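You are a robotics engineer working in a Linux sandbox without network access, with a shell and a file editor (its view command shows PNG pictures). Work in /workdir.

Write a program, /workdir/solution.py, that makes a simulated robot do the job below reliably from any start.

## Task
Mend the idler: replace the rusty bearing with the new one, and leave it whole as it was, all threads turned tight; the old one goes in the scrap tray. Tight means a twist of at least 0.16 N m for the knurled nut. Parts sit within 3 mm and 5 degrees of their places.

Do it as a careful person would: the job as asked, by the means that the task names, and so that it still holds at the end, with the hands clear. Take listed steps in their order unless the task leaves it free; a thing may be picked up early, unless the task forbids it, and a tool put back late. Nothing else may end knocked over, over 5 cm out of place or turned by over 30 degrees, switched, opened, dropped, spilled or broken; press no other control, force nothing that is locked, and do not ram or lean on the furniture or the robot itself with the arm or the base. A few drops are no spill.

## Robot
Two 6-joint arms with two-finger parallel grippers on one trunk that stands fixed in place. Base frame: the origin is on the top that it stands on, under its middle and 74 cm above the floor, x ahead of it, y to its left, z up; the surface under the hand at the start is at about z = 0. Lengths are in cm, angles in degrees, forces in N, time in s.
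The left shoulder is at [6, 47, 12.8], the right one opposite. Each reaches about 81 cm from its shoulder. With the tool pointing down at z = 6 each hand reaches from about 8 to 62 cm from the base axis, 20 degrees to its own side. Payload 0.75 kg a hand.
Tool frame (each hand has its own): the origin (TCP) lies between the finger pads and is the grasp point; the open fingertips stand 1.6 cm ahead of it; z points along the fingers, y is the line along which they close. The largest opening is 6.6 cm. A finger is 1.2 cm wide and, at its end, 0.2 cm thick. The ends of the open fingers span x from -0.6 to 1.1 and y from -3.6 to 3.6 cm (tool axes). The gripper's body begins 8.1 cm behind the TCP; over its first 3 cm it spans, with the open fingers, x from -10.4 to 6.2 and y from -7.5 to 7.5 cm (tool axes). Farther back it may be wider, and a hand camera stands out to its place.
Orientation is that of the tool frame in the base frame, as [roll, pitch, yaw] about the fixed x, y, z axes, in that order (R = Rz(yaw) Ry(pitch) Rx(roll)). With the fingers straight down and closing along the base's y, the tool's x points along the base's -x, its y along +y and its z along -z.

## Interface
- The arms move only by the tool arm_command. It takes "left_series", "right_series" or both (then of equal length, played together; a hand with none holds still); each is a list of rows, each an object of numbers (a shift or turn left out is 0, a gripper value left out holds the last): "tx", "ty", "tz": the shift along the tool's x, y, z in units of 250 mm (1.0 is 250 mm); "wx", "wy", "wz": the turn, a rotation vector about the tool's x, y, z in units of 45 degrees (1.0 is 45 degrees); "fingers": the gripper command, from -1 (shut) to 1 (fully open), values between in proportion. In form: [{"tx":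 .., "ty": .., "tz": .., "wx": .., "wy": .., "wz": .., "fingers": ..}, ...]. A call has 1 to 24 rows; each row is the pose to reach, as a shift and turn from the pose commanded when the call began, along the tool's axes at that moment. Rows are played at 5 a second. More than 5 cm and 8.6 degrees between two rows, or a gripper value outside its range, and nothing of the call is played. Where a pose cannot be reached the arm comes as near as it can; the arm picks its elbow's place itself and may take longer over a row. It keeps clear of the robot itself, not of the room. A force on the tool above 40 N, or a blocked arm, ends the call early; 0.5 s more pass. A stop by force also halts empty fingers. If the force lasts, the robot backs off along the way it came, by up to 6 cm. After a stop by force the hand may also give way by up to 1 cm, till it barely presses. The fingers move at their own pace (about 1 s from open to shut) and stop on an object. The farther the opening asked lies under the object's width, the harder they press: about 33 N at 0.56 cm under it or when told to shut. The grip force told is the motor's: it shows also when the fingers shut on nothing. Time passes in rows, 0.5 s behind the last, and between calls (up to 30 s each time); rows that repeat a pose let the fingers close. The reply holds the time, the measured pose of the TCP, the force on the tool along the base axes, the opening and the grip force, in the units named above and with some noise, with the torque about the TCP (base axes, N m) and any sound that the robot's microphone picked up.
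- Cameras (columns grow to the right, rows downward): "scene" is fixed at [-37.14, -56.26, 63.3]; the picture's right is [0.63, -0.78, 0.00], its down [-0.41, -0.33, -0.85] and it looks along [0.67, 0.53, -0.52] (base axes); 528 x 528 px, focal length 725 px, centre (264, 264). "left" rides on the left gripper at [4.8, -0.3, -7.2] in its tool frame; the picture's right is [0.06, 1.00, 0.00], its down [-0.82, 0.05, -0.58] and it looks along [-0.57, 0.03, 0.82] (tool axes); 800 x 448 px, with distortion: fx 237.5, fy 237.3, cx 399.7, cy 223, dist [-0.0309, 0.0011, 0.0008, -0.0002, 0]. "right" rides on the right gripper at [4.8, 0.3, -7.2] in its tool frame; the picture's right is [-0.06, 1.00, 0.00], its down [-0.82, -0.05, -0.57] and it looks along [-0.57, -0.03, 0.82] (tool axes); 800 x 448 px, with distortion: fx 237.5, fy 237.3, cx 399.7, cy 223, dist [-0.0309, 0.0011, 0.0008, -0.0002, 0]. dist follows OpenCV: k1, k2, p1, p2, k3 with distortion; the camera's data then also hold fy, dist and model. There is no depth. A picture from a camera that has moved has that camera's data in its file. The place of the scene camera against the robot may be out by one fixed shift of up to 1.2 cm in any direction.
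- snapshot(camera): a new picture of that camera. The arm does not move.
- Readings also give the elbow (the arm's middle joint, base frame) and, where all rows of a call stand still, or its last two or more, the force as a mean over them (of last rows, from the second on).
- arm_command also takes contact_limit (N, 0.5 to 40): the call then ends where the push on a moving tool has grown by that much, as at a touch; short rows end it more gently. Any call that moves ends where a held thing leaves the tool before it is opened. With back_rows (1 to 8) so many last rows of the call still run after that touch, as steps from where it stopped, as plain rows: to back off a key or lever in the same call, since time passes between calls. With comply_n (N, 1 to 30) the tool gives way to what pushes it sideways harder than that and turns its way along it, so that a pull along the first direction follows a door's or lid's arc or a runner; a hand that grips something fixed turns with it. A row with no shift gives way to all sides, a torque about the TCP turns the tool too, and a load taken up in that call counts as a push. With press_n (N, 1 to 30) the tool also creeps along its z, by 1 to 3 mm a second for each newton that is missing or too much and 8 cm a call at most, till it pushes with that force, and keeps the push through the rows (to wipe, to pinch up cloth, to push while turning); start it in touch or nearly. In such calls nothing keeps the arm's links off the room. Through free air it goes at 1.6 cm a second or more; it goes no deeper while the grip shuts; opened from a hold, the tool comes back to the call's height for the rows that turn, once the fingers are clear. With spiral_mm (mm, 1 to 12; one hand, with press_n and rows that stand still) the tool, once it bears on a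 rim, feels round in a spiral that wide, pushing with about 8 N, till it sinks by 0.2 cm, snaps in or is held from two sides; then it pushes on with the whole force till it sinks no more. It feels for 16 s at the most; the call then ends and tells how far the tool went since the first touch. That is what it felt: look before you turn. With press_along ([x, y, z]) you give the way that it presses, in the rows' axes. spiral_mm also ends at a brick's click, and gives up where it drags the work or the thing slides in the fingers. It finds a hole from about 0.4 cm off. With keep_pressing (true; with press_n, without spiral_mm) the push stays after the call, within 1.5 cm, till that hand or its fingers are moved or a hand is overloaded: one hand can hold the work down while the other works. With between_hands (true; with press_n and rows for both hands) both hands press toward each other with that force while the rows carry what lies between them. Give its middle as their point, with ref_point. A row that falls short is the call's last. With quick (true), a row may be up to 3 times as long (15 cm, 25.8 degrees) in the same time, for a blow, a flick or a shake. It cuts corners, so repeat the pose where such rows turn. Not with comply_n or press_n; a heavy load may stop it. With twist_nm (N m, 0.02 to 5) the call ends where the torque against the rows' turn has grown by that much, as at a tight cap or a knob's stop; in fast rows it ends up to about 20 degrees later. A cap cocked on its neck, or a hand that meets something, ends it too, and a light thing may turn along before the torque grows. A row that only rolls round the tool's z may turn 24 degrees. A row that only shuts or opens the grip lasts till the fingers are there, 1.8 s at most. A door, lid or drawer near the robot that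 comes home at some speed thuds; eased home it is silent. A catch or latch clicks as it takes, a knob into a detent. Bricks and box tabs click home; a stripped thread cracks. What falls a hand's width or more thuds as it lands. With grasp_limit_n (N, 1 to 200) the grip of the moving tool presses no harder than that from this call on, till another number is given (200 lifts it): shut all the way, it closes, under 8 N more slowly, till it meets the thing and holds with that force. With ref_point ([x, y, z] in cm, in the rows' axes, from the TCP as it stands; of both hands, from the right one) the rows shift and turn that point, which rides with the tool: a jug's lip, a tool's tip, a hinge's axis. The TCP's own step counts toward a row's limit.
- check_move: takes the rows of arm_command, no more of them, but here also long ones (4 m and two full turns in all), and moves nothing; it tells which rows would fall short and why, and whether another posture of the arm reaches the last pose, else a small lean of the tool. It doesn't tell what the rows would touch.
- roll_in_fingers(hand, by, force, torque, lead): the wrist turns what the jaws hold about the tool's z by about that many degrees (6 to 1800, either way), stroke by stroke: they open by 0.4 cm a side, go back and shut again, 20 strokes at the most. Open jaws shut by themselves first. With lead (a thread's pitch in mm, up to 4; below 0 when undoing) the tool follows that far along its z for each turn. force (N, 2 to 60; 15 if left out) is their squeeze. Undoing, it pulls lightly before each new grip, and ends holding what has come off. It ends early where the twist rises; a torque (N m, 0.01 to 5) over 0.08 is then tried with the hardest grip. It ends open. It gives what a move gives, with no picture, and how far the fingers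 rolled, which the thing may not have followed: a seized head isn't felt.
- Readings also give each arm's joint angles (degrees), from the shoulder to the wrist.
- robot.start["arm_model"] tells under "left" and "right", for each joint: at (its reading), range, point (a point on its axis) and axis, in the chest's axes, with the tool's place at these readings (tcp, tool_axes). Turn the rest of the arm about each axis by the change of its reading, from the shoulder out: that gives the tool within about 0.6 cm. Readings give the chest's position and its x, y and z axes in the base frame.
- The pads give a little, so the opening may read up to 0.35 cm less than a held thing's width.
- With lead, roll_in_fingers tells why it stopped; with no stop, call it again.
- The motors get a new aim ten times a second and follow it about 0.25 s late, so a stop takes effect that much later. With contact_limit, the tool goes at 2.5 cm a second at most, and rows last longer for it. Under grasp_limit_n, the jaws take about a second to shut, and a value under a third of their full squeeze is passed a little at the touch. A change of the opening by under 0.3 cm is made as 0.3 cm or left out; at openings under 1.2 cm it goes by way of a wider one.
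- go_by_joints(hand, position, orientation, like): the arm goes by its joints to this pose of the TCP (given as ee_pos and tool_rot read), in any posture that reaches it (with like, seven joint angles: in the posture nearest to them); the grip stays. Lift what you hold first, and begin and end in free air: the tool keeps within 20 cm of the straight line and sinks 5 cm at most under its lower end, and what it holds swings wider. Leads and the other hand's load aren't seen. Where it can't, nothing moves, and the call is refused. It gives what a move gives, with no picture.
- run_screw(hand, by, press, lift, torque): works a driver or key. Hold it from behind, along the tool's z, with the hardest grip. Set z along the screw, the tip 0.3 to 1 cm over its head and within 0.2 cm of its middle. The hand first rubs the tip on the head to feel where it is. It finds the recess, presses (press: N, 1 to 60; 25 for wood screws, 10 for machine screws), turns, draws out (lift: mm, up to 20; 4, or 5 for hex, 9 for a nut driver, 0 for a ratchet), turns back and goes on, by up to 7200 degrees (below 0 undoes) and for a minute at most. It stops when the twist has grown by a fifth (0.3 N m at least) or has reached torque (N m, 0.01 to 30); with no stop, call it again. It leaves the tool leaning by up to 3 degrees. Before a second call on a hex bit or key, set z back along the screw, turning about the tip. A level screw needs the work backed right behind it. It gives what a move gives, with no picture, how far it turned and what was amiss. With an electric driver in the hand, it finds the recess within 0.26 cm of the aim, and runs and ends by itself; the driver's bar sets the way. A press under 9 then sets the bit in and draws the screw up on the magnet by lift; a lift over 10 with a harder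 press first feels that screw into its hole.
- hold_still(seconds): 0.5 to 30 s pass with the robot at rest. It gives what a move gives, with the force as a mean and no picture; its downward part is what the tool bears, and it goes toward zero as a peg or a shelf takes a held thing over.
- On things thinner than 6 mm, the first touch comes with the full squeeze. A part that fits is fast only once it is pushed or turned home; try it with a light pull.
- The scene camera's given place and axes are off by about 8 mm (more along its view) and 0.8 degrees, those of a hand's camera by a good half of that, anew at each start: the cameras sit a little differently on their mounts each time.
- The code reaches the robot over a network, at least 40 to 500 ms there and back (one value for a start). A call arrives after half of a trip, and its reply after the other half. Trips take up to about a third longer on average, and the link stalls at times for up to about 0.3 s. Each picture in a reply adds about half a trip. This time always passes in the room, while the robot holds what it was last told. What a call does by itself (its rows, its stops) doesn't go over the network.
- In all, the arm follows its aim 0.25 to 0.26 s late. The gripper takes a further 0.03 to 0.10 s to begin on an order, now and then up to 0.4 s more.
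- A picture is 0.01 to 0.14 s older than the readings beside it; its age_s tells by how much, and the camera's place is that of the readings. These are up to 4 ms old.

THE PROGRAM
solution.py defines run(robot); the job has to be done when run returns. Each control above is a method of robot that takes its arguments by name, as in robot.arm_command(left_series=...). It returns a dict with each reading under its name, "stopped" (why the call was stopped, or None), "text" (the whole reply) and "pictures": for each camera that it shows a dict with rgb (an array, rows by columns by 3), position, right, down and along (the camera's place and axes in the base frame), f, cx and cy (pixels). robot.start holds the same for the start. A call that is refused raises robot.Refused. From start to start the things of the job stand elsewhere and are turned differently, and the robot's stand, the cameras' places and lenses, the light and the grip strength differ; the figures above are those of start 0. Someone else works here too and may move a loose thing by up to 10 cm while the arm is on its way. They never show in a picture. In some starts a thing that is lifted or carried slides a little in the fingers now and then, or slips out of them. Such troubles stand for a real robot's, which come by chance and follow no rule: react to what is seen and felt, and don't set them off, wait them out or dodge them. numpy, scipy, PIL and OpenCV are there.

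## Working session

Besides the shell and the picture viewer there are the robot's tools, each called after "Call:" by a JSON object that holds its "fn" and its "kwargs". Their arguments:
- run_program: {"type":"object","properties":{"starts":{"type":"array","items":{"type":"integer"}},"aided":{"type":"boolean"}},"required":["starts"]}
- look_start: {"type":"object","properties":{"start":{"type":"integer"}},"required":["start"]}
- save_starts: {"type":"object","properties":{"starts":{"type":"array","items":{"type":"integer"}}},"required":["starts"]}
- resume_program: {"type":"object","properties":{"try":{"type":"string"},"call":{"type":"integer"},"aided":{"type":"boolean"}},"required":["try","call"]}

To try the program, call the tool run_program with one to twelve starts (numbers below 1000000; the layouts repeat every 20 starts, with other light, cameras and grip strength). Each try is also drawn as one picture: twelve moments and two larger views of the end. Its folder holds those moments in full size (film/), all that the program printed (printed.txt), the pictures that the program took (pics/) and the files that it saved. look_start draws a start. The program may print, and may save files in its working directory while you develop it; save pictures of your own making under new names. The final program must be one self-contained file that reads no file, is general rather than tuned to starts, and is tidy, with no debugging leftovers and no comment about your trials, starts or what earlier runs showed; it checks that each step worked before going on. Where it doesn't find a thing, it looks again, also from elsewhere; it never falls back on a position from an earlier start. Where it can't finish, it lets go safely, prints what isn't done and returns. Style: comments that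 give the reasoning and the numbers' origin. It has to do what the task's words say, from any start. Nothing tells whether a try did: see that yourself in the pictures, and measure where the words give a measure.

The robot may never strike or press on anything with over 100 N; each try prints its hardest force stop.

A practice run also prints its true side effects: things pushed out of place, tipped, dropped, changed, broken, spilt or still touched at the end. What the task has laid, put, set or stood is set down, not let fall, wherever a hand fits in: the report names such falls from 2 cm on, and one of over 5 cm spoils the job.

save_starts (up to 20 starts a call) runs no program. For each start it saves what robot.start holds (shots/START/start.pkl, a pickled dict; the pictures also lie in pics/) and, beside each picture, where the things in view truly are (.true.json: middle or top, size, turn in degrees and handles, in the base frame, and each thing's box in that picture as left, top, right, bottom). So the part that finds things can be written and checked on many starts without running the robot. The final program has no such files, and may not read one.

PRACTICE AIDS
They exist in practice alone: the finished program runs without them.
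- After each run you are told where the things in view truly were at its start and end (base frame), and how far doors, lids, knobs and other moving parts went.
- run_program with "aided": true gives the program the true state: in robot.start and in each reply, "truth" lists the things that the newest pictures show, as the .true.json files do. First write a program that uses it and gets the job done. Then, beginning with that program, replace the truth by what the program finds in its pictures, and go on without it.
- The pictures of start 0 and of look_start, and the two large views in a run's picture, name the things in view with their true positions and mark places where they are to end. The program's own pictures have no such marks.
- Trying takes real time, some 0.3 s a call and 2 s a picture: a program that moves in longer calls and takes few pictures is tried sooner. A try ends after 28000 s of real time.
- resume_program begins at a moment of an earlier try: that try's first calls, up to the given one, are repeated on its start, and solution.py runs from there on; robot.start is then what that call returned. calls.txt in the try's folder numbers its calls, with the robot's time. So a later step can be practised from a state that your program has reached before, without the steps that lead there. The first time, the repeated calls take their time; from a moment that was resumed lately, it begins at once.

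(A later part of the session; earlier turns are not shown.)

Call:
{"fn": "run_program", "kwargs": {"starts": [178,191,194,182,189,195,192,197,180,190,196,183], "aided": true}}

```text
start 178: the program ran to its end; ended at 364 s after 202 calls; force stops 0; side effects: none; picture: runs/050_start178/film.png
truly, at the start (base frame, cm): idler bracket middle [24.7, -1.2, 5.5], turned -115.0 degrees; new bearing middle [25.1, 44.0, 1.3], turned 8.0 degrees; step pulley middle [24.7, -1.2, 6.4], turned -115.0 degrees; flanged bush middle [24.7, -1.2, 8.4], turned -115.0 degrees; end washer middle [24.7, -1.2, 9.9], turned -115.0 degrees; knurled nut middle [24.7, -1.2, 10.9], turned -115.0 degrees; scrap top [31.1, -24.5, 0.4], turned -75.0 degrees; pulley leaflet middle [49.3, 0.0, 13.3], turned -86.0 degrees; scrap tray middle [31.1, -24.5, 1.3], turned -75.0 degrees; spares board middle [28.6, 37.5, 0.8], turned -69.0 degrees
truly, at the end (base frame, cm): idler bracket middle [24.7, -1.2, 5.5], turned -115.0 degrees; new bearing middle [25.1, 44.0, 1.3], turned 8.0 degrees; step pulley middle [24.7, -1.2, 6.4], turned -115.0 degrees; flanged bush middle [24.7, -1.2, 8.4], turned -115.0 degrees; end washer middle [24.7, -1.2, 9.9], turned -120.0 degrees; knurled nut middle [6.4, -1.6, 0.8], turned -148.0 degrees; scrap top [31.1, -24.5, 0.4], turned -75.0 degrees; spares board middle [28.6, 37.5, 0.8], turned -69.0 degrees; scrap tray middle [31.1, -24.5, 1.3], turned -75.0 degrees; pulley leaflet middle [49.3, 0.0, 13.3], turned -86.0 degrees
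survey@0 nutoff@41 | d0@135 ([17.6, -12.6, 0.8], 0) | d1@173 ([6.4, -1.6, 0.8], 0) [190: the right hand has no room at the nut] [202: the right hand has no room at the nut] LOST
DONE 202 363.6 right wall 719 cpu 7

start 191: the program ran to its end; ended at 279 s after 154 calls; force stops 0; side effects: none; picture: runs/050_start191/film.png
truly, at the start (base frame, cm): idler bracket middle [23.7, 5.9, 5.5], turned -80.0 degrees; new bearing middle [36.2, 37.6, 1.5], turned 79.0 degrees; step pulley middle [23.7, 5.9, 6.4], turned -80.0 degrees; flanged bush middle [23.7, 5.9, 8.4], turned -80.0 degrees; end washer middle [23.7, 5.9, 9.9], turned -80.0 degrees; knurled nut middle [23.7, 5.9, 10.9], turned -80.0 degrees; scrap top [37.9, -28.4, 0.4], turned -99.0 degrees; pulley leaflet middle [54.4, 17.0, 13.3], turned -89.0 degrees; scrap tray middle [37.9, -28.4, 1.3], turned -99.0 degrees; spares board middle [33.9, 34.7, 0.8], turned -88.0 degrees
truly, at the end (base frame, cm): idler bracket middle [23.8, 6.1, 5.5], turned -77.0 degrees; new bearing middle [36.2, 37.6, 1.5], turned 79.0 degrees; step pulley middle [23.8, 6.1, 6.4], turned -77.0 degrees; knurled nut middle [9.6, -2.9, 0.8], turned -32.0 degrees; scrap top [37.9, -28.4, 0.4], turned -99.0 degrees; scrap tray middle [37.9, -28.4, 1.3], turned -99.0 degrees
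survey@0 nutoff@32 | d0@121 ([9.6, -2.9, 0.8], 0) [140: the left hand has no room at the nut] [154: the left hand has no room at the nut] LOST
DONE 154 278.9 left wall 532 cpu 4

start 194: the program ran to its end; ended at 1226 s after 616 calls; force stops 0; side effects: none; picture: runs/050_start194/film.png
truly, at the start (base frame, cm): idler bracket middle [12.7, 17.8, 5.5], turned -93.0 degrees; new bearing middle [26.8, 27.8, 1.5], turned 9.0 degrees; step pulley middle [12.7, 17.8, 6.4], turned -93.0 degrees; end washer middle [12.7, 17.8, 9.9], turned -93.0 degrees; knurled nut middle [12.7, 17.8, 10.9], turned -93.0 degrees; scrap top [16.7, -29.8, 0.4], turned -92.0 degrees; spares board middle [26.6, 35.3, 0.8], turned -117.0 degrees; scrap tray middle [16.7, -29.8, 1.3], turned -92.0 degrees
truly, at the end (base frame, cm): idler bracket middle [13.2, 18.5, 5.5], turned -85.0 degrees; new bearing middle [26.8, 27.4, 1.4], turned -21.0 degrees; step pulley middle [13.2, 18.5, 6.4], turned -85.0 degrees; end washer middle [13.2, 18.5, 9.9], turned -85.0 degrees; knurled nut middle [22.6, -23.0, 1.3], turned 98.0 degrees; scrap top [16.7, -29.8, 0.4], turned -92.0 degrees; spares board middle [26.9, 35.9, 0.8], turned -114.0 degrees; scrap tray middle [16.7, -29.8, 1.3], turned -92.0 degrees; pulley leaflet middle [37.4, -5.7, 13.3], turned -93.0 degrees
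survey@0 nutoff@32 | d0@124 None [202: the left hand has no room at the nut] | d1@280 ([27.6, 25.5, 1.3], 90) | d2@411 ([22.6, -23.0, 1.3], 90) [514: the right hand has no room at the nut] [549: the right arm did not get to [ 24. -43.  44.]] [553: the right arm did not get to [ -6. -22.  23.]] [616: the nut was not found] LOST
DONE 616 1225.5 left wall 1942 cpu 43

start 182: the program ran to its end; ended at 445 s after 229 calls; force stops 0; side effects: none; picture: runs/050_start182/film.png
truly, at the start (base frame, cm): idler bracket middle [19.1, -6.1, 5.5], turned -112.0 degrees; new bearing middle [27.9, 32.7, 1.5], turned 116.0 degrees; step pulley middle [19.1, -6.1, 6.4], turned -112.0 degrees; end washer middle [19.1, -6.1, 9.9], turned -112.0 degrees; knurled nut middle [19.1, -6.1, 10.9], turned -112.0 degrees; scrap top [23.8, -25.4, 0.4], turned -63.0 degrees; spares board middle [27.3, 38.4, 0.8], turned -67.0 degrees; scrap tray middle [23.8, -25.4, 1.3], turned -63.0 degrees
truly, at the end (base frame, cm): idler bracket middle [19.1, -6.0, 5.5], turned -112.0 degrees; step pulley middle [19.1, -6.0, 6.4], turned -111.0 degrees; end washer middle [19.1, -6.0, 9.9], turned -112.0 degrees; knurled nut middle [35.0, 13.2, 0.8], turned -164.0 degrees; scrap top [23.8, -25.4, 0.4], turned -63.0 degrees; pulley leaflet middle [45.4, 4.1, 13.3], turned -94.0 degrees; spares board middle [27.3, 38.4, 0.8], turned -67.0 degrees; scrap tray middle [23.8, -25.4, 1.3], turned -63.0 degrees
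survey@0 nutoff@32 | d0@129 ([35.0, 13.2, 0.8], 180) [189: the right arm did not get to [ 24. -42.  44.]] [215: the left hand has no room at the nut] [229: the left hand has no room at the nut] LOST
DONE 229 444.4 right wall 815 cpu 10

start 189: the program ran to its end; ended at 1234 s after 691 calls; force stops 106, the hardest at 71 N; side effects: none; picture: runs/050_start189/film.png
truly, at the start (base frame, cm): idler bracket middle [27.1, 15.8, 5.5], turned -76.0 degrees; new bearing middle [26.1, 34.3, 1.1], turned 41.0 degrees; step pulley middle [27.1, 15.8, 6.4], turned -76.0 degrees; flanged bush middle [27.1, 15.8, 8.4], turned -76.0 degrees; end washer middle [27.1, 15.8, 9.9], turned -76.0 degrees; knurled nut middle [27.1, 15.8, 10.9], turned -76.0 degrees; scrap top [25.8, -20.1, 0.4], turned -112.0 degrees; pulley leaflet middle [47.0, 11.0, 13.3], turned -93.0 degrees; spares board middle [28.0, 42.4, 0.8], turned -87.0 degrees; scrap tray middle [25.8, -20.1, 1.3], turned -112.0 degrees
truly, at the end (base frame, cm): idler bracket middle [27.1, 15.7, 5.5], turned -76.0 degrees; new bearing middle [26.1, 34.3, 1.1], turned 41.0 degrees; step pulley middle [27.1, 15.7, 6.4], turned -66.0 degrees; flanged bush middle [27.2, 15.6, 8.5], turned -66.0 degrees; end washer middle [27.2, 15.6, 9.9], turned -74.0 degrees; knurled nut middle [24.3, 20.3, 2.9], turned -5.0 degrees; scrap top [25.8, -20.1, 0.4], turned -112.0 degrees; spares board middle [28.0, 42.4, 0.8], turned -87.0 degrees; pulley leaflet middle [47.0, 11.0, 13.3], turned -93.0 degrees; scrap tray middle [25.8, -20.1, 1.3], turned -112.0 degrees
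survey@0 nutoff@33 | d0@122 ([15.6, 23.6, 1.3], 90) | d1@251 ([23.6, 31.6, 0.8], 180) | d2@376 ([16.2, 5.0, 0.8], 0) | d3@412 ([24.3, 20.4, 2.9], 90) [677: the left hand has no room at the nut] [691: the left hand has no room at the nut] LOST
DONE 691 1233.3 left wall 2704 cpu 45

start 195: the program ran to its end; ended at 333 s after 151 calls; force stops 0; side effects: none; picture: runs/050_start195/film.png
truly, at the start (base frame, cm): idler bracket middle [14.6, 2.6, 5.5], turned -87.0 degrees; new bearing middle [21.3, 28.9, 1.5], turned -85.0 degrees; step pulley middle [14.6, 2.6, 6.4], turned -87.0 degrees; flanged bush middle [14.6, 2.6, 8.4], turned -87.0 degrees; end washer middle [14.6, 2.6, 9.9], turned -87.0 degrees; knurled nut middle [14.6, 2.6, 10.9], turned -87.0 degrees; scrap top [22.7, -19.7, 0.4], turned -85.0 degrees; pulley leaflet middle [39.7, 12.6, 13.3], turned -94.0 degrees; scrap tray middle [22.7, -19.7, 1.3], turned -85.0 degrees; spares board middle [21.5, 35.7, 0.8], turned -128.0 degrees
truly, at the end (base frame, cm): idler bracket middle [14.6, 2.6, 5.5], turned -87.0 degrees; new bearing middle [21.3, 28.9, 1.5], turned -85.0 degrees; step pulley middle [14.6, 2.6, 6.4], turned -87.0 degrees; flanged bush middle [14.6, 2.6, 8.4], turned -87.0 degrees; end washer middle [14.6, 2.6, 9.9], turned -87.0 degrees; knurled nut middle [6.6, 1.5, 0.8], turned 157.0 degrees; scrap top [22.7, -19.7, 0.4], turned -85.0 degrees; scrap tray middle [22.7, -19.7, 1.3], turned -85.0 degrees; pulley leaflet middle [39.7, 12.6, 13.3], turned -94.0 degrees; spares board middle [21.5, 35.7, 0.8], turned -128.0 degrees
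survey@0 nutoff@32 | d0@122 ([6.6, 1.5, 0.8], 0) [139: the left hand has no room at the nut] [151: the left hand has no room at the nut] LOST
DONE 151 332.3 left wall 687 cpu 4

start 192: the program ran to its end; ended at 1068 s after 619 calls; force stops 4, the hardest at 55 N; side effects: id nut is still touched; picture: runs/050_start192/film.png
truly, at the start (base frame, cm): idler bracket middle [26.5, 7.8, 5.5], turned -112.0 degrees; new bearing middle [27.2, 28.1, 1.5], turned -140.0 degrees; step pulley middle [26.5, 7.8, 6.4], turned -112.0 degrees; flanged bush middle [26.5, 7.8, 8.4], turned -112.0 degrees; end washer middle [26.5, 7.8, 9.9], turned -112.0 degrees; knurled nut middle [26.5, 7.8, 10.9], turned -112.0 degrees; scrap top [33.7, -26.7, 0.4], turned -75.0 degrees; pulley leaflet middle [50.0, 8.9, 13.3], turned -83.0 degrees; spares board middle [26.8, 31.6, 0.8], turned -95.0 degrees; scrap tray middle [33.7, -26.7, 1.3], turned -75.0 degrees
truly, at the end (base frame, cm): idler bracket middle [26.6, 7.7, 5.5], turned -112.0 degrees; new bearing middle [27.2, 28.1, 1.5], turned -140.0 degrees; step pulley middle [26.5, 7.7, 6.4], turned -111.0 degrees; knurled nut middle [13.0, 17.2, 2.9], turned -3.0 degrees; scrap top [33.7, -26.7, 0.4], turned -75.0 degrees; spares board middle [26.8, 31.6, 0.8], turned -95.0 degrees; scrap tray middle [33.7, -26.7, 1.3], turned -75.0 degrees; pulley leaflet middle [50.2, 8.9, 13.3], turned -83.0 degrees
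survey@0 nutoff@32 | d0@122 ([33.4, 6.2, 0.8], 0) | d1@224 ([24.7, 14.9, 2.4], 180) | d2@368 ([34.3, 31.7, 1.3], 90) | d3@509 ([23.2, 18.2, 0.8], 0) | d4@551 ([36.9, 13.2, 0.8], 0) DONE 619 1067.5 left wall 1940 cpu 27

start 197: the program ran to its end; ended at 1075 s after 542 calls; force stops 0; side effects: id nut is still touched; picture: runs/050_start197/film.png
truly, at the start (base frame, cm): idler bracket middle [16.6, 8.7, 5.5], turned -113.0 degrees; new bearing middle [29.5, 28.7, 1.1], turned 31.0 degrees; step pulley middle [16.6, 8.7, 6.4], turned -113.0 degrees; end washer middle [16.6, 8.7, 9.9], turned -113.0 degrees; knurled nut middle [16.6, 8.7, 10.9], turned -113.0 degrees; scrap top [38.2, -28.5, 0.4], turned -85.0 degrees; pulley leaflet middle [52.5, 10.6, 13.3], turned -91.0 degrees; spares board middle [35.2, 31.1, 0.8], turned -86.0 degrees; scrap tray middle [38.2, -28.5, 1.3], turned -85.0 degrees
truly, at the end (base frame, cm): idler bracket middle [16.6, 8.7, 5.5], turned -113.0 degrees; new bearing middle [29.5, 28.7, 1.1], turned 31.0 degrees; step pulley middle [16.6, 8.7, 6.4], turned -113.0 degrees; end washer middle [16.6, 8.7, 9.9], turned -113.0 degrees; knurled nut middle [4.0, 18.1, 2.7], turned 7.0 degrees; scrap top [38.2, -28.5, 0.4], turned -85.0 degrees; scrap tray middle [38.2, -28.5, 1.3], turned -85.0 degrees; spares board middle [35.2, 31.1, 0.8], turned -86.0 degrees
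survey@0 nutoff@32 | d0@132 ([30.6, 7.5, 1.3], 90) | d1@212 ([19.7, 21.7, 0.8], 0) | d2@248 ([17.7, 23.2, 0.8], 180) | d3@386 ([1.0, 12.9, 0.8], 0) | d4@425 None [512: the nut slipped out of the left hand] DONE 542 1073.7 left wall 1740 cpu 18

start 180: the program ran to its end; ended at 820 s after 456 calls; force stops 0; side effects: none; picture: runs/050_start180/film.png
truly, at the start (base frame, cm): idler bracket middle [22.5, -7.5, 5.5], turned -139.0 degrees; new bearing middle [33.2, 19.4, 1.1], turned -25.0 degrees; step pulley middle [22.5, -7.5, 6.4], turned -139.0 degrees; flanged bush middle [22.5, -7.5, 8.4], turned -139.0 degrees; end washer middle [22.5, -7.5, 9.9], turned -139.0 degrees; knurled nut middle [22.5, -7.5, 10.9], turned -139.0 degrees; scrap top [28.3, -32.3, 0.4], turned -126.0 degrees; scrap tray middle [28.3, -32.3, 1.3], turned -126.0 degrees; spares board middle [28.1, 24.3, 0.8], turned -98.0 degrees; pulley leaflet middle [48.4, -5.3, 13.3], turned -92.0 degrees
truly, at the end (base frame, cm): idler bracket middle [22.2, -7.5, 5.5], turned -136.0 degrees; new bearing middle [33.2, 19.4, 1.1], turned -25.0 degrees; step pulley middle [22.2, -7.5, 6.4], turned -136.0 degrees; end washer middle [22.2, -7.5, 9.9], turned -137.0 degrees; knurled nut middle [2.5, -18.5, 0.8], turned -147.0 degrees; scrap top [28.3, -32.3, 0.4], turned -126.0 degrees; scrap tray middle [28.3, -32.3, 1.3], turned -126.0 degrees; spares board middle [28.1, 24.3, 0.8], turned -98.0 degrees
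survey@0 nutoff@32 | d0@130 None | d1@289 ([11.6, -13.9, 0.8], 180) [342: the nut slipped out of the right hand] [456: the nut slipped out of the right hand] LOST
DONE 456 819.7 right wall 1417 cpu 11

start 190: the program ran to its end; ended at 1374 s after 676 calls; force stops 2, the hardest at 40 N; side effects: none; picture: runs/050_start190/film.png
truly, at the start (base frame, cm): idler bracket middle [26.4, 3.2, 5.5], turned -101.0 degrees; new bearing middle [24.0, 37.5, 1.2], turned 123.0 degrees; step pulley middle [26.4, 3.2, 6.4], turned -101.0 degrees; flanged bush middle [26.4, 3.2, 8.4], turned -101.0 degrees; end washer middle [26.4, 3.2, 9.9], turned -101.0 degrees; knurled nut middle [26.4, 3.2, 10.9], turned -101.0 degrees; scrap top [39.4, -20.9, 0.4], turned -62.0 degrees; pulley leaflet middle [52.5, 16.0, 13.3], turned -83.0 degrees; scrap tray middle [39.4, -20.9, 1.3], turned -62.0 degrees; spares board middle [28.1, 42.1, 0.8], turned -64.0 degrees
truly, at the end (base frame, cm): idler bracket middle [26.4, 3.2, 5.5], turned -101.0 degrees; new bearing middle [24.0, 37.5, 1.2], turned 123.0 degrees; step pulley middle [26.4, 3.2, 6.4], turned -101.0 degrees; scrap top [39.4, -20.9, 0.4], turned -62.0 degrees; spares board middle [28.1, 42.1, 0.8], turned -64.0 degrees; scrap tray middle [39.4, -20.9, 1.3], turned -62.0 degrees; pulley leaflet middle [52.5, 16.0, 13.3], turned -83.0 degrees
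survey@0 nutoff@32 | d0@138 ([24.3, 23.2, 0.8], 0) | d1@189 ([-0.9, 14.3, 1.3], 90) | d2@282 ([39.6, 34.1, 1.3], 90) [341: the left arm did not get to [35. 62. 23.]] [349: the left arm did not get to [20. 37. 27.]] [400: the right arm did not get to [ 21. -40.  45.]] [409: the nut was not found] [470: the left arm did not get to [35. 62. 23.]] [479: the left arm did not get to [20. 37. 27.]] [531: the right arm did not get to [ 21. -40.  45.]] [540: the nut was not found] [606: the left arm did not get to [35. 62. 23.]] [615: the left arm did not get to [20. 37. 27.]] [667: the right arm did not get to [ 21. -40.  45.]] [676: the nut was not found] LOST
DONE 676 1373.7 left wall 1943 cpu 42

start 196: the program ran to its end; ended at 493 s after 231 calls; force stops 0; side effects: none; picture: runs/050_start196/film.png
truly, at the start (base frame, cm): idler bracket middle [15.0, -5.7, 5.5], turned -137.0 degrees; new bearing middle [25.0, 35.5, 1.0], turned -164.0 degrees; step pulley middle [15.0, -5.7, 6.4], turned -137.0 degrees; flanged bush middle [15.0, -5.7, 8.4], turned -137.0 degrees; end washer middle [15.0, -5.7, 9.9], turned -137.0 degrees; knurled nut middle [15.0, -5.7, 10.9], turned -137.0 degrees; scrap top [25.7, -26.3, 0.4], turned -91.0 degrees; spares board middle [33.4, 32.3, 0.8], turned -66.0 degrees; scrap tray middle [25.7, -26.3, 1.3], turned -91.0 degrees; pulley leaflet middle [48.4, -12.4, 13.3], turned -92.0 degrees
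truly, at the end (base frame, cm): idler bracket middle [14.9, -5.7, 5.5], turned -136.0 degrees; new bearing middle [25.0, 35.5, 1.0], turned -164.0 degrees; step pulley middle [14.9, -5.7, 6.4], turned -136.0 degrees; flanged bush middle [14.9, -5.7, 8.4], turned -136.0 degrees; end washer middle [14.9, -5.7, 9.9], turned -136.0 degrees; knurled nut middle [5.1, -3.6, 0.8], turned -99.0 degrees; scrap top [25.7, -26.3, 0.4], turned -91.0 degrees; spares board middle [33.4, 32.3, 0.8], turned -66.0 degrees; scrap tray middle [25.7, -26.3, 1.3], turned -91.0 degrees; pulley leaflet middle [48.4, -12.4, 13.3], turned -92.0 degrees
survey@0 nutoff@32 | d0@127 ([0.8, -11.1, 0.8], 0) | d1@202 ([5.1, -3.6, 0.8], 0) [219: the right hand has no room at the nut] [231: the right hand has no room at the nut] LOST
DONE 231 491.9 right wall 932 cpu 7

start 183: the program ran to its end; ended at 803 s after 455 calls; force stops 0; side effects: none; picture: runs/050_start183/film.png
truly, at the start (base frame, cm): idler bracket middle [22.4, 7.9, 5.5], turned -56.0 degrees; new bearing middle [32.6, 45.9, 1.5], turned -29.0 degrees; step pulley middle [22.4, 7.9, 6.4], turned -56.0 degrees; flanged bush middle [22.4, 7.9, 8.4], turned -56.0 degrees; end washer middle [22.4, 7.9, 9.9], turned -56.0 degrees; knurled nut middle [22.4, 7.9, 10.9], turned -56.0 degrees; scrap top [33.0, -22.7, 0.4], turned -112.0 degrees; pulley leaflet middle [55.3, -0.3, 13.3], turned -87.0 degrees; scrap tray middle [33.0, -22.7, 1.3], turned -112.0 degrees; spares board middle [30.2, 42.8, 0.8], turned -114.0 degrees
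truly, at the end (base frame, cm): idler bracket middle [22.4, 7.9, 5.5], turned -56.0 degrees; new bearing middle [32.6, 45.9, 1.5], turned -29.0 degrees; step pulley middle [22.4, 7.9, 6.4], turned -56.0 degrees; flanged bush middle [22.4, 7.9, 8.4], turned -56.0 degrees; end washer middle [22.4, 7.9, 9.9], turned -56.0 degrees; knurled nut middle [4.7, 5.0, 1.3], turned 105.0 degrees; scrap top [33.0, -22.7, 0.4], turned -112.0 degrees; scrap tray middle [33.0, -22.7, 1.3], turned -112.0 degrees
survey@0 nutoff@32 | d0@128 ([25.8, 24.2, 0.8], 0) | d1@167 ([22.0, -24.9, 1.3], 90) [208: the left arm did not get to [ 2. 21. 41.]] | d2@408 ([4.7, 5.0, 1.3], 90) [439: the left hand has no room at the nut] [455: the left hand has no room at the nut] LOST
DONE 455 802.6 left wall 1351 cpu 31
```

```bash
cd /workdir && ls && wc -l src/*.py && cat src/a_geo.py
```

```text
dev
pics
runs
shots
solution.py
src
start0
tmp
  140 src/a_geo.py
  355 src/b_vis.py
  313 src/c_arm.py
  988 src/d_job.py
 1796 total
"""Mend the idler: nut off, pulley stack off, swap the bearing, stack on, nut tight.

The joints are soft and their readings are some degrees out, while the parts fit
the shaft to a fraction of a millimetre. So each arm calibrates itself on the
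bracket's plate, seen by its hand camera, and measures every part it holds with
that same camera. Lengths are in cm, angles in degrees, poses are 4 x 4 matrices.
"""
from collections import namedtuple
from contextlib import suppress
from itertools import product

import cv2
import numpy as np
from numpy.linalg import inv, norm
from scipy.ndimage import distance_transform_edt, gaussian_filter1d
from scipy.spatial.transform import Rotation


class Trouble(Exception):
    """A step did not work."""


# ------------------------------------------------------------------ geometry

def rx(angle):
    c, s = np.cos(np.radians(angle)), np.sin(np.radians(angle))
    return np.array([[1, 0, 0], [0, c, -s], [0, s, c]])


def ry(angle):
    c, s = np.cos(np.radians(angle)), np.sin(np.radians(angle))
    return np.array([[c, 0, s], [0, 1, 0], [-s, 0, c]])


def rz(angle):
    c, s = np.cos(np.radians(angle)), np.sin(np.radians(angle))
    return np.array([[c, -s, 0], [s, c, 0], [0, 0, 1]])


def pose(turn=None, place=(0, 0, 0)):
    M = np.eye(4)
    M[:3, 3] = place
    if turn is not None:
        M[:3, :3] = turn
    return M


def rotvec(M):
    return Rotation.from_matrix(M[:3, :3]).as_rotvec(degrees=True)


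def twist(x):
    """The pose made of a shift x[:3] and a rotation vector x[3:]."""
    return pose(Rotation.from_rotvec(x[3:], degrees=True).as_matrix(), x[:3])


def gap(A, B):
    """Shift and rotation vector from A to B, in A's axes."""
    D = inv(A) @ B
    return np.r_[D[:3, 3], rotvec(D)]


def carry(M, points):
    return np.asarray(points, float) @ M[:3, :3].T + M[:3, 3]


def raised(M, dz):
    return pose(None, [0, 0, dz]) @ M


def at_height(M, z):
    return raised(M, z - M[2, 3])


def azimuth(v):
    return np.degrees(np.arctan2(v[1], v[0]))


def wrap(angle):
    return (angle + 180) % 360 - 180


def lean(M):
    """Angle between the z axis of M and the vertical."""
    return np.degrees(np.arccos(min(1., abs(M[2, 2]))))


def pointing_down(yaw, tilt=0.):
    """Tool axes: the hand camera toward `yaw`, the fingers tilted away from it."""
    return rz(yaw) @ np.diag([1., -1, -1]) @ ry(-tilt)


# ---------------------------------------------------------------- kinematics
# Link lengths are those of robot.start["arm_model"]. The upper arm has a kink.

SHOULDER = {'left': np.array([6, 47, 12.8]), 'right': np.array([6, -47, 12.8])}
UPPER_ARM, KINK, FOREARM, HAND = 30.585, 11.227, 30.0, 19.98
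ROLL_LIMIT = 166  # the wrist rolls to 170 either way


def links(side, q):
    frames = [pose(rz(q[0]), SHOULDER[side])]
    for step in (pose(ry(q[1])), pose(ry(q[2]), ry(KINK) @ [0, 0, UPPER_ARM]), pose(rz(q[3])),
                 pose(ry(q[4]), [0, 0, FOREARM]), pose(rz(q[5]), [0, 0, HAND])):
        frames.append(frames[-1] @ step)
    return frames


def forward(side, q):
    return links(side, q)[-1]


def jacobian(side, q):
    """Shift and turn of the TCP in base axes for one degree of each joint."""
    frames = links(side, q)
    J = np.zeros((6, 6))
    for i, (F, k) in enumerate(zip(frames, (2, 1, 1, 2, 1, 2))):
        J[:, i] = np.r_[np.radians(np.cross(F[:3, k], frames[-1][:3, 3] - F[:3, 3])), F[:3, k]]
    return J


def backward(side, M):
    """Joint angles, elbow up, that put the TCP at M."""
    wrist = M[:3, 3] - HAND * M[:3, 2] - SHOULDER[side]
    d = norm(wrist)

    def corner(a, b, opposite):
        return np.degrees(np.arccos(np.clip((a * a + b * b - opposite ** 2) / (2 * a * b), -1, 1)))

    q0 = azimuth(wrist)
    q1 = azimuth([wrist[2], norm(wrist[:2])]) - corner(UPPER_ARM, d, FOREARM) - KINK
    q2 = 180 - corner(UPPER_ARM, FOREARM, d) + KINK
    W = (rz(q0) @ ry(q1 + q2)).T @ M[:3, :3]
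    return np.array([q0, q1, q2, azimuth(W[:, 2]), np.degrees(np.arccos(W[2, 2])),
                     azimuth([-W[2, 0], W[2, 1]])])


def read_pose(reply, side):
    turn = Rotation.from_euler('xyz', reply[side + '_tool_rot'], degrees=True)
    return pose(turn.as_matrix(), reply[side + '_ee_pos'])
```

```bash
cd /workdir && sed -n 1,420p src/d_job.py
```

```text
# ----------------------------------------------------------------- the bench

class Bench:
    """What lies where on the table, and how the hands look at it and move over it."""
    CELL, EXTENT = .5, 70  # the map of the table, centred on the robot

    def __init__(self, robot):
        self.arms = [Arm(robot, side) for side in SHOULDER]
        self.mounted = {part: part.seat for part in (OLD, STACK, NUT)}  # on the shaft, with their heights
        self.lying = {}  # loose parts, with their last known poses
        cells = int(2 * self.EXTENT / self.CELL) + 1
        self.wood, self.paper = np.zeros((2, cells, cells), bool)
        self.leaflet, self.walls = np.full((2, cells, cells), 99.)  # distances from them, below 0 behind them
        # The scene camera is a few cm out, which is enough to tell the hands where to look.
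        scene = Picture(robot.start['pictures']['scene'])
        self.scene_eye = scene.told[:3, 3]
        idler, self.tray, self.board = (self.spot_slab(scene, scene.told, (25, 0), *slab, 50)[0]
                                        for slab in ((PLATE, 'green'), (TRAY, 'red'), (BOARD, 'brown')))
        self.main, self.helper = self.by_distance(idler)
        self.main.expect_bracket(idler)

    def by_distance(self, M):
        return sorted(self.arms, key=lambda arm: arm.distance(M[:3, 3]))

    def other(self, arm):
        return self.arms[arm is self.arms[0]]

    def in_reach(self, arm, M):
        """Within 61 cm of its shoulder a hand gets to the table leaning by 11 degrees at most."""
        return arm.distance(M[:3, 3]) < 61 or arm is self.by_distance(M)[0]

    # Keeping clear

    def cell(self, P):
        index = np.round((np.asarray(P)[..., :2] + self.EXTENT) / self.CELL).astype(int).clip(0, len(self.wood) - 1)
        return index[..., 1], index[..., 0]

    def chart(self, picture, camera):
        """Adds a picture to the map. The leaflet is a large pale patch where no view
        shows wood. As the views differ a little, it comes out about 1 cm too small."""
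        tones, seen, _ = picture.plan(inv(camera), 0, self.EXTENT, self.CELL)
        self.wood |= seen & painted(tones, 'wood')
        self.paper |= seen & painted(tones, 'grey') & (tones[0] > -.3)
        card = cv2.morphologyEx(np.uint8(self.paper & ~self.wood), cv2.MORPH_CLOSE, np.ones((9, 9)))
        card = cv2.morphologyEx(card, cv2.MORPH_OPEN, np.ones((21, 21))) > 0
        if card.any():
            self.leaflet = (distance_transform_edt(~card) - distance_transform_edt(card)) * self.CELL - 1

    def chart_walls(self):
        """A wall may stand wherever the wood ends, except toward the scene camera. The map is good to 2 cm."""
        wood = cv2.morphologyEx(np.uint8(self.wood), cv2.MORPH_OPEN, np.ones((9, 9)))
        table = max(cv2.findContours(wood, cv2.RETR_EXTERNAL, cv2.CHAIN_APPROX_SIMPLE)[0], key=cv2.contourArea)
        hull = cv2.convexHull(np.int32(np.vstack([table[:, 0], self.cell(self.scene_eye)[::-1]])))
        self.walls = distance_transform_edt(cv2.fillConvexPoly(0 * wood, hull, 1)) * self.CELL - 2

    def cylinders(self):
        """What stands on the plate, as (radius, from, to)."""
        return SHAFT + [(r, z + a, z + b) for part, z in self.mounted.items() for r, a, b in part.solid]

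    def obstacles(self, but=None):
        """Rounded boxes as (frame, half length, half width, corner radius, top)."""
        bracket = self.main.bracket()
        boxes = [(np.eye(4), 0, 0, 6, 13)]  # the foot of the robot's post, and those of the arms
        boxes += [(pose(None, at * [1, 1, 0]), 0, 0, 11, 14) for at in SHOULDER.values()]
        boxes += [(bracket, *PLATE[:2], 0, PLATE[2])] + [(bracket, 0, 0, r, top) for r, _, top in self.cylinders()]
        boxes += [(self.board, *BOARD[:2], 0, BOARD[2]), (self.board, 0, 0, *PEG)]
        boxes += [(self.tray @ pose(rz(90 * k)) @ pose(None, [TRAY[k % 2] - .2, 0, 0]), .2, TRAY[1 - k % 2], 0, TRAY[2])
                  for k in range(4)]
        for part, M in self.lying.items():
            if not but or part.name != but.name:
                boxes += [(pose(None, [*M[:2, 3], 0]), 0, 0, r, M[2, 3] + top) for r, _, top in part.solid]
        return boxes

    @staticmethod
    def from_post(P):
        """Distance from the robot's post, which leans back by 15 degrees."""
        return np.hypot(P[:, 0] + .27 * (P[:, 2] - 6), P[:, 1]) - 3.5

    def clearance(self, P, boxes):
        """Distance from each point to the nearest obstacle."""
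        # The leaflet, 27 cm high, faces the robot and leans back by half its height; a third is counted on.
        from_leaflet = np.where(P[:, 2] < 29, self.leaflet[self.cell(P - P[:, 2:] * [1 / 3, 0, 0])], 99)
        least = np.min([from_leaflet, self.walls[self.cell(P)], self.from_post(P)], 0)
        for frame, length, width, radius, top in boxes:
            beside = norm(np.maximum(np.abs(carry(inv(frame), P)[:, :2]) - [length, width], 0), axis=1) - radius
            least = np.minimum(least, np.maximum(beside, P[:, 2] - top))
        return least

    @staticmethod
    def hand(opening):
        """Points on the hand, from the fingertips: fingers, rail, the housings at both sides, and wrist."""
        half = [(x, opening / 2 + out, z) for z, out, wide in ((0, .2, .5), (-1.5, 1, .9), (-3, 1.7, 1.4), (-6, 3.4, 2.2))
                for x in (-wide, wide)]
        half += [(x, y, -9.6) for x in (-3, 0, 3) for y in (2.5, 5, 7.5)]
        half += [(x, y, z) for x, z in ((-10.8, -9.6), (-8.5, -9.6), (-6, -9.6), (4, -7.5), (6, -7.5)) for y in (.8, 2.4)]
        half += [(x, y, z) for x, y in ((-5, 0), (-3.5, 3.5), (0, 5), (3.5, 3.5), (5, 0)) for z in (-15, -22)]
        return np.vstack([half, np.multiply(half, [1, -1, 1])])

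    def room(self, arm, poses):
        """The least clearance of the hand and what it holds over these poses."""
        P = self.hand(arm.opening)
        if arm.part:
            P = np.vstack([P] + [carry(arm.held, circle(k * arm.part.solid[0][0], 0, 10)[0]) for k in (.3, 1)])
        return self.clearance(np.vstack([carry(M, P) for M in poses]), self.obstacles()).min()

    def go(self, arm, goal):
        """Up, across and down, no higher than it takes to clear everything. Where no height
        helps, as beside a wall, the hand turns on a detour by its resting place."""
        start, step, routes = arm.tool(), 1.5 if arm.part else 3, []
        lowest = min(max(start[2, 3], goal[2, 3]), 30)
        for z in np.arange(lowest, max(lowest, 27) + .5):
            up, over = (arm.leaned_in(at_height(M, max(z, M[2, 3]))) for M in (start, goal))
            routes.append((self.room(arm, arm.line(up, over, 1.5)), z, up, over))
            if routes[-1][0] > 1:
                break
        room, z, up, over = max(routes, key=lambda route: route[0])
        detour = [arm.home] * int(room < min(1, self.room(arm, [up, over]) - .5))
        stops = [start] + [up] * int(z > start[2, 3] + .5) + detour + [over] * int(z > goal[2, 3] + .5) + [goal]
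        arm.play([M for A, B in zip(stops, stops[1:]) for M in arm.line(A, B, step)])
        if norm(gap(arm.tool(), goal)[:3]) > .8 and not arm.stopped:
            arm.move(goal)
        if norm(gap(arm.tool(), goal)[:3]) > 2:
            raise Trouble(f'the {arm.side} arm did not get to {np.round(goal[:3, 3])}')

    def rest(self, arm):
        if norm(gap(arm.tool(), arm.home)[:3]) > 2:
            self.go(arm, arm.home)

    def free_place(self, radius, arms, spared=None):
        """A patch of bare wood of this radius, near the idler, that these arms reach upright."""
        bare = cv2.morphologyEx(np.uint8(self.wood), cv2.MORPH_CLOSE, np.ones((7, 7)))  # knots are wood too
        P = np.array([[x, y, 0.] for x in range(50) for y in range(-45, 45)])
        boxes = [(*box[:4], 99) for box in self.obstacles()] + ([] if spared is None else [(spared, 0, 0, 4, 99)])
        room = np.minimum(distance_transform_edt(bare)[self.cell(P)] * self.CELL, self.clearance(P, boxes))
        from_shaft = norm(P - self.main.bracket()[:3, 3], axis=1)
        cost = 10 * np.maximum(radius - room, 0) + np.maximum(radius + 3 - room, 0) + np.abs(from_shaft - 17) / 4
        cost += 2 * np.maximum(13 - self.clearance(P + [0, 0, 12], []), 0)  # up there the hand sticks out by 11 cm
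        cost += np.maximum(20 - norm(P, axis=1), 0) / 2  # and the robot won't take it close to the post
        for arm in arms:
            reach, limit = arm.distance(P), 54 if arm is self.main else 59
            cost += 5 * np.maximum(reach - limit, 0) + np.maximum(reach - 46, 0) / 3 + np.maximum(28 - reach, 0)
            cost += 50 * arm.behind_post(P)
        return pose(None, P[cost.argmin()])

    def parking_place(self, part, arm):
        """Room for a part and the fingers, sparing the place where the hands pass things over."""
        return self.free_place(part.solid[0][0] + 3, [arm], self.free_place(5, self.arms))

    # Looking

    def view(self, arm, place, back, height, swing=0):
        """Takes a picture from `back` beside a place and `height` above the table,
        or from as near to that as the arm reaches and the hand has room."""
        for retreat, rise, turn in product((0, 6, 12), range(0, 30, 3), (0, 30, -30, 60, -60)):
            yaw = arm.heading(place) + swing + turn
            for out in back + retreat + np.array(sorted(range(-25, 40), key=abs)):
                # The picture begins 8 degrees behind the tool's axis, and the fingers 25 ahead of it.
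                slant = azimuth([height + rise, out])
                axes = pointing_down(yaw, slant - np.clip(slant, 10, 18))
                goal = pose(axes, [*place[:2], height + rise] + rz(yaw) @ [out, 0, 0] - axes @ arm.lens()[:3, 3])
                if arm.reaches(goal, 3):
                    break
            if arm.reaches(goal, 3) and self.room(arm, [goal]) > 1.5 and not arm.behind_post(goal[:3, 3]):
                self.go(arm, goal)
                return arm.snap()
        raise Trouble(f'the {arm.side} hand has no view of {np.round(place)}')

    def sight(self, arm, moved=.03, picture=None):
        """Corrects the arm's pose against the bracket, and tells whether that was seen."""
        cylinders = self.cylinders()
        if arm.part is STACK:
            z = arm.held_height()
            cylinders += [(r, z + a, z + b) for r, a, b in STACK.solid]
        return arm.sight(picture or arm.snap(), cylinders, moved)

    def sight_widely(self, arm, picture, moved=0.):
        """The same, where the bracket may be some cm from where it is expected."""
        M = inv(arm.camera()) @ arm.bracket()
        slab, _ = find_slab(picture, M, PLATE, 'green', 14, range(-16, 17, 2))
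        return arm.sight(picture, self.cylinders(), moved, M @ slab)

    @staticmethod
    def spot_slab(picture, camera, near, size, colour, half):
        """Pose and score of the plate, the board or the tray within `half` of a place."""
        around, cell = pose(None, [*near[:2], 0]), .5 if half > 30 else .3
        M, _ = find_slab(picture, inv(camera) @ around, size, colour, half, range(0, 180, 12), cell)
        fine, score = find_slab(picture, inv(camera) @ around @ M, size, colour, 13, range(-8, 9, 2))
        return around @ M @ fine, score

    def seek_slab(self, arm, first, size, colour, name):
        """Looks for a slab at `first`, then all over this arm's side of the table.
        One that is seen in full scores over 0.5, other things under 0.3."""
        side = np.sign(SHOULDER[arm.side][1])
        for place in [first[:2, 3]] + [np.array([x, side * y]) for y in (30, 10) for x in (28, 12, 40)]:
            for _ in range(2):
                if arm.distance(place) > (85 if size is PLATE else 66):
                    break
                picture = self.view(arm, place, 9, 32)
                M, score = self.spot_slab(picture, arm.camera(), place, size, colour, 30)
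                if score > .35 and norm(M[:2, 3] - place) < 7:
                    return picture, M
                if score < .2:
                    break
                place = M[:2, 3]
        raise Trouble(f'the {name} was not found')

    def find_bracket(self, arm):
        picture, M = self.seek_slab(arm, self.main.bracket(), PLATE, 'green', 'idler')
        arm.expect_bracket(M)
        return picture

    def locate_camera(self, arm):
        """Finds the camera's place on the gripper from the fingers, seen against bare wood."""
        for x, share in (20, .5), (14, .4), (28, .6), (24, .3):
            picture = self.view(arm, np.array([x, share * SHOULDER[arm.side][1]]), 6, 30)
            mount = fit_fingers(picture, arm.mount, arm.opening)
            if mount is not None:
                arm.mount = mount
                return
        raise Trouble(f'the {arm.side} camera does not show the fingers')

    def calibrate(self, arm):
        """Three views of the bracket from different sides fix the arm's errors."""
        arm.release(6.6)
        self.locate_camera(arm)
        good = self.sight_widely(arm, self.find_bracket(arm))
        for swing in 40, -40, 0, 20, -20:
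            picture = self.view(arm, arm.bracket()[:3, 3], 9, 26, swing)
            if self.sight_widely(arm, picture):
                self.chart(picture, arm.camera())
                good += 1
                if good == 3:
                    return
        raise Trouble(f'the {arm.side} hand could not be calibrated')

    def survey(self):
        """Calibrates both arms, finds the tray and the spare, and maps the table."""
        at_tray, at_board = self.by_distance(self.tray)
        self.rest(self.main)
        for arm in self.helper, self.main:
            self.calibrate(arm)
            if arm is self.helper:
                self.main.expect_bracket(arm.bracket())
            if arm is at_tray:
                picture, self.tray = self.seek_slab(arm, self.tray, TRAY, 'red', 'scrap tray')
            else:
                picture, self.board = self.seek_slab(arm, self.board, BOARD, 'brown', 'spares board')
            self.chart(picture, arm.camera())
            self.chart(self.view(arm, np.array([16, SHOULDER[arm.side][1] / 3]), 6, 34), arm.camera())
            self.rest(arm)
        self.chart_walls()
        self.search(at_board, NEW, self.board[:3, 3])
        self.rest(at_board)
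        self.main, self.helper = sorted(self.arms, key=lambda arm: arm.distance(arm.bracket()[:3, 3]))
        # Over the shaft the hand has to stay upright, however far that folds the arm.
        upright = self.main.on_shaft(18) @ pose(pointing_down(0))
        self.main.lean_back = max(self.main.lean_back, 2 - self.main.joints_for(upright)[1])

    def suspects(self, picture, camera, part, near, lone=False):
        """Where a picture shows the part's colour, with nothing known there or in the line of sight."""
        others = [M[:3, 3] for other, M in self.lying.items() if part not in (other, STACK)]
        return [place for place in find_blobs(picture, camera, part, near, lone)
                if all(norm(place - other) > 2 for other in others)
                and self.clearance(np.linspace(place + [0, 0, 1], camera[:3, 3], 12)[1:], self.obstacles(part)).min() > -1]

    def spot(self, picture, camera, part, near):
        """The ways in which a part may be lying near a place, as (share, pose)."""
        top, fits = part.solid[0][2], []
        for place in self.suspects(picture, camera, part, near):
            for guess in postures(part, place + [0, 0, top]):
                M, share = fit_part(picture, part, inv(camera) @ guess, (1, 1, .5, 15, 15, .01), .6)
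                if -1.4 < upper_face(part, camera @ M)[2] - top < 2.2 and lean(camera @ M) < 50:
                    fits.append((share - lean(camera @ M) / 500, camera @ M))
        return fits

    @staticmethod
    def refit(picture, camera, part, M, search):
        """Fits a part whose axis is known. Gives its pose and the share of its edges found."""
        M, share = fit_part(picture, part, inv(camera) @ M, (1, 1, .4, .3, .3, .01), search)
        return camera @ M, share

    def posture(self, views, part, face):
        """A ring seen face-on doesn't show its slant, so the axis that suits
        all the views is taken. Gives None if the part isn't at this place."""
        def judge(shape, M, bonus=0.):
            poses, shares = zip(*(self.refit(*view, shape, M, .8) for view in views))
            return np.mean(shares) + bonus, poses[-1]

        def options(shape, guesses, spread):
            return [judge(shape, camera @ fit_part(picture, shape, inv(camera) @ guess, spread, .8)[0])
                    for picture, camera in views for guess in guesses]

        fits = [judge(part, guess, .06) for guess in postures(part, face) if lean(guess) < 1]  # flat, when in doubt
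        fits += options(part, postures(part, face), (1, 1, .5, 15, 15, .01))
        # Any straight edge would pass for a part on its edge, so that has to be a lone speck too.
        specks = [place for view in views for place in self.suspects(*view, part, face, True) if norm((place - face)[:2]) < 2]
        if specks and best(fits, .6) is None:
            fits += options(rims_of(part), on_edge(part, np.mean(specks, 0)), (.1, 1, 1, 15, 1, .01))
        return best(fits, .44 if specks else .55)

    def examine(self, arm, part, M):
        """A close look from two sides at a part that was seen at M."""
        face = upper_face(part, M)
        return self.posture([(self.view(arm, face, 7, 13, swing), arm.camera()) for swing in (-45, 45)], part, face)

    def inspect(self, arm, part, place):
        """A look from three sides at something that may be the part."""
        views = []
        for swing in 0, 50, -50:
            views.append((self.view(arm, place, 6, 19, swing), arm.camera()))
            place = next((P for P in self.suspects(*views[-1], part, place, True) if norm(P - place) < 2.5), place)
        return self.posture(views, part, place + [0, 0, part.solid[0][2]])

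    def sweep(self, arm, part, near):
        """Looks for a part at a place, then from there outward all over the arm's reach. Gives its pose or None."""
        def viewable(place):
            on_table = self.leaflet[self.cell(place)] > -3 and self.walls[self.cell(place)] > 0
            return on_table and arm.distance(place) > 14 and self.in_reach(arm, pose(None, place))

        grid = [np.array([x, y, 0]) for x in range(-7, 60, 14) for y in range(-63, 64, 14)]  # a picture spans 19 cm
        looks = [(near, 24, 0), (near, 20, 50), (near, 20, -50)]
        looks += [(place, 32, 0) for place in sorted(grid, key=lambda place: norm(place - near))]
        inspected = []
        for place, height, swing in (look for look in looks if viewable(look[0])):
            with suppress(Trouble):  # a view that the arm doesn't get to is left out
                view = self.view(arm, place, 6, height, swing), arm.camera()
                fits = self.spot(*view, part, place)
                M = best(fits, part.share)
                doubtful = [upper_face(part, fit) - [0, 0, part.solid[0][2]] for share, fit in fits if share > .45]
                for suspect in filter(viewable, self.suspects(*view, part, place, True) + doubtful):
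                    if M is None and all(norm(suspect - other) > 3 for other in inspected):
                        inspected.append(suspect)
                        M = self.inspect(arm, part, suspect)
                if M is not None:
                    return M

    def search(self, arm, part, near):
        """Finds a part that should lie near a place. It may have rolled to where only the other hand sees it."""
        M = self.sweep(arm, part, near)
        if M is None:
            self.rest(arm)
            M = self.sweep(self.other(arm), part, near)
            self.rest(self.other(arm))
        if M is None:
            raise Trouble(f'the {part.name} was not found')
        self.lying[part] = M
        return M

    def washer_offset(self, picture, camera, M):
        """How far the washer is from its place on the pulley at M. None if it
        doesn't lie level there, or if the brass bush shows instead."""
        M = raised(self.refit(picture, camera, STACK, M, .5)[0], WASHER.seat - STACK.seat)
        washer, share = self.refit(picture, camera, WASHER, M, 1.5)
        pixels = picture.project(carry(inv(camera) @ washer, circle(1.2, .4, 20)[0]))
        _, _, yellow = picture.tones(picture.sample(pixels[None]))
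        steel = np.percentile(yellow, 70) < 0  # steel has -0.4, brass 0.4
        return (washer - M)[:3, 3] if steel and share > .35 else None

    @staticmethod
    def measure_held(arm, picture=None):
        """Where the part sits in the hand: it can slide along x and z, and swing about y."""
        picture, part = picture or arm.snap(), NEW_HELD if arm.part is NEW else arm.part
        if part is not STACK:
            picture.blind[:] = 0  # its top is in front of the fingers
        M, share = fit_part(picture, part, inv(arm.lens()) @ arm.first_held, (.5, .05, .4, .7, 1.5, .01), .5)
        if share > .35:
            arm.held = arm.lens() @ M
        return share > .35

    def height_on_shaft(self, part, moved):
        """The height of a part's underside on the shaft, or None if it isn't seen there."""
        arm, picture = self.main, self.main.snap()
        self.sight(arm, moved, picture)
        picture.blind[:] = 0
        fits = [fit_part(picture, part, inv(arm.camera()) @ arm.on_shaft(z), (.04, .04, .3, .5, .5, .01))
                for z in np.arange(part.seat, STUD_TOP + .2, .3)]
        M, share = max(fits, key=lambda fit: fit[1])
        return (arm.camera() @ M)[2, 3] if share > min(.4, part.share - .1) else None


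# ------------------------------------------------------------------- the job

class Job(Bench):
    """Each step works from whatever state it finds, so after a mishap it is simply run again."""
    FULL_GRIP = 200  # lifts the limit on the grip, which leaves about 33 N
    STACK_WEIGHT = 3.6  # N
    OVER_NUT = 13  # fingertips at this height pass over the whole idler
    ANY_YAW, SIDEWAYS = np.arange(-150, 151, 15), np.r_[-120:-59:15, 60:121:15]  # from the arm's heading
    LEANING_YAW = 30  # a hand that leans to gain reach turns no farther from that heading
    STROKE, PITCH = 2 * ROLL_LIMIT, .125  # of the wrist, and of the stud's M8 thread
    TIGHT, WRIST_FRICTION = .16, .04  # N m

    # Picking up and setting down

    @staticmethod
    def grip_pose(part, M, yaw, tilt, aside):
        """The tool's pose to grip a part at M, its axis `aside` from the fingertips' middle.
        A ring that isn't upright is taken by the middle of its rim."""
        axes, (_, low, high) = pointing_down(yaw, tilt), part.solid[0]
        if M[2, 2] > .99 or part is STACK:
            return pose(axes, carry(M, [0, 0, part.grip]) + rz(yaw) @ [aside, 0, 0])
        middle = carry(M, [0, 0, (low + high) / 2])
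        return pose(axes, middle + axes[:, 2] * (.5 if lean(M) > 60 else .1))

    @staticmethod
    def holding_at(arm, place, yaw):
        """The tool's pose that holds the part with its underside at `place`, as upright as the reach allows."""
        M = arm.leaned_in(pose(rz(yaw), place) @ inv(arm.held)) @ arm.held
        return pose(M[:3, :3], place) @ inv(arm.held)

    def roomiest(self, arm, part, yaws, tilts, tool_at, opening):
        """The yaw and tilt at which tool_at(yaw, tilt) has most room, and then the least roll.
        Where the hand has to lean to reach, the line that the jaws close along should stay level.
        The robot keeps a margin of its own from the post, so more room counts there."""
        boxes, hand, options = self.obstacles(part), self.hand(opening), []
        for yaw, tilt in product(yaws, tilts):
            with suppress(Trouble):
                M = arm.leaned_in(tool_at(yaw, tilt), 2)
```

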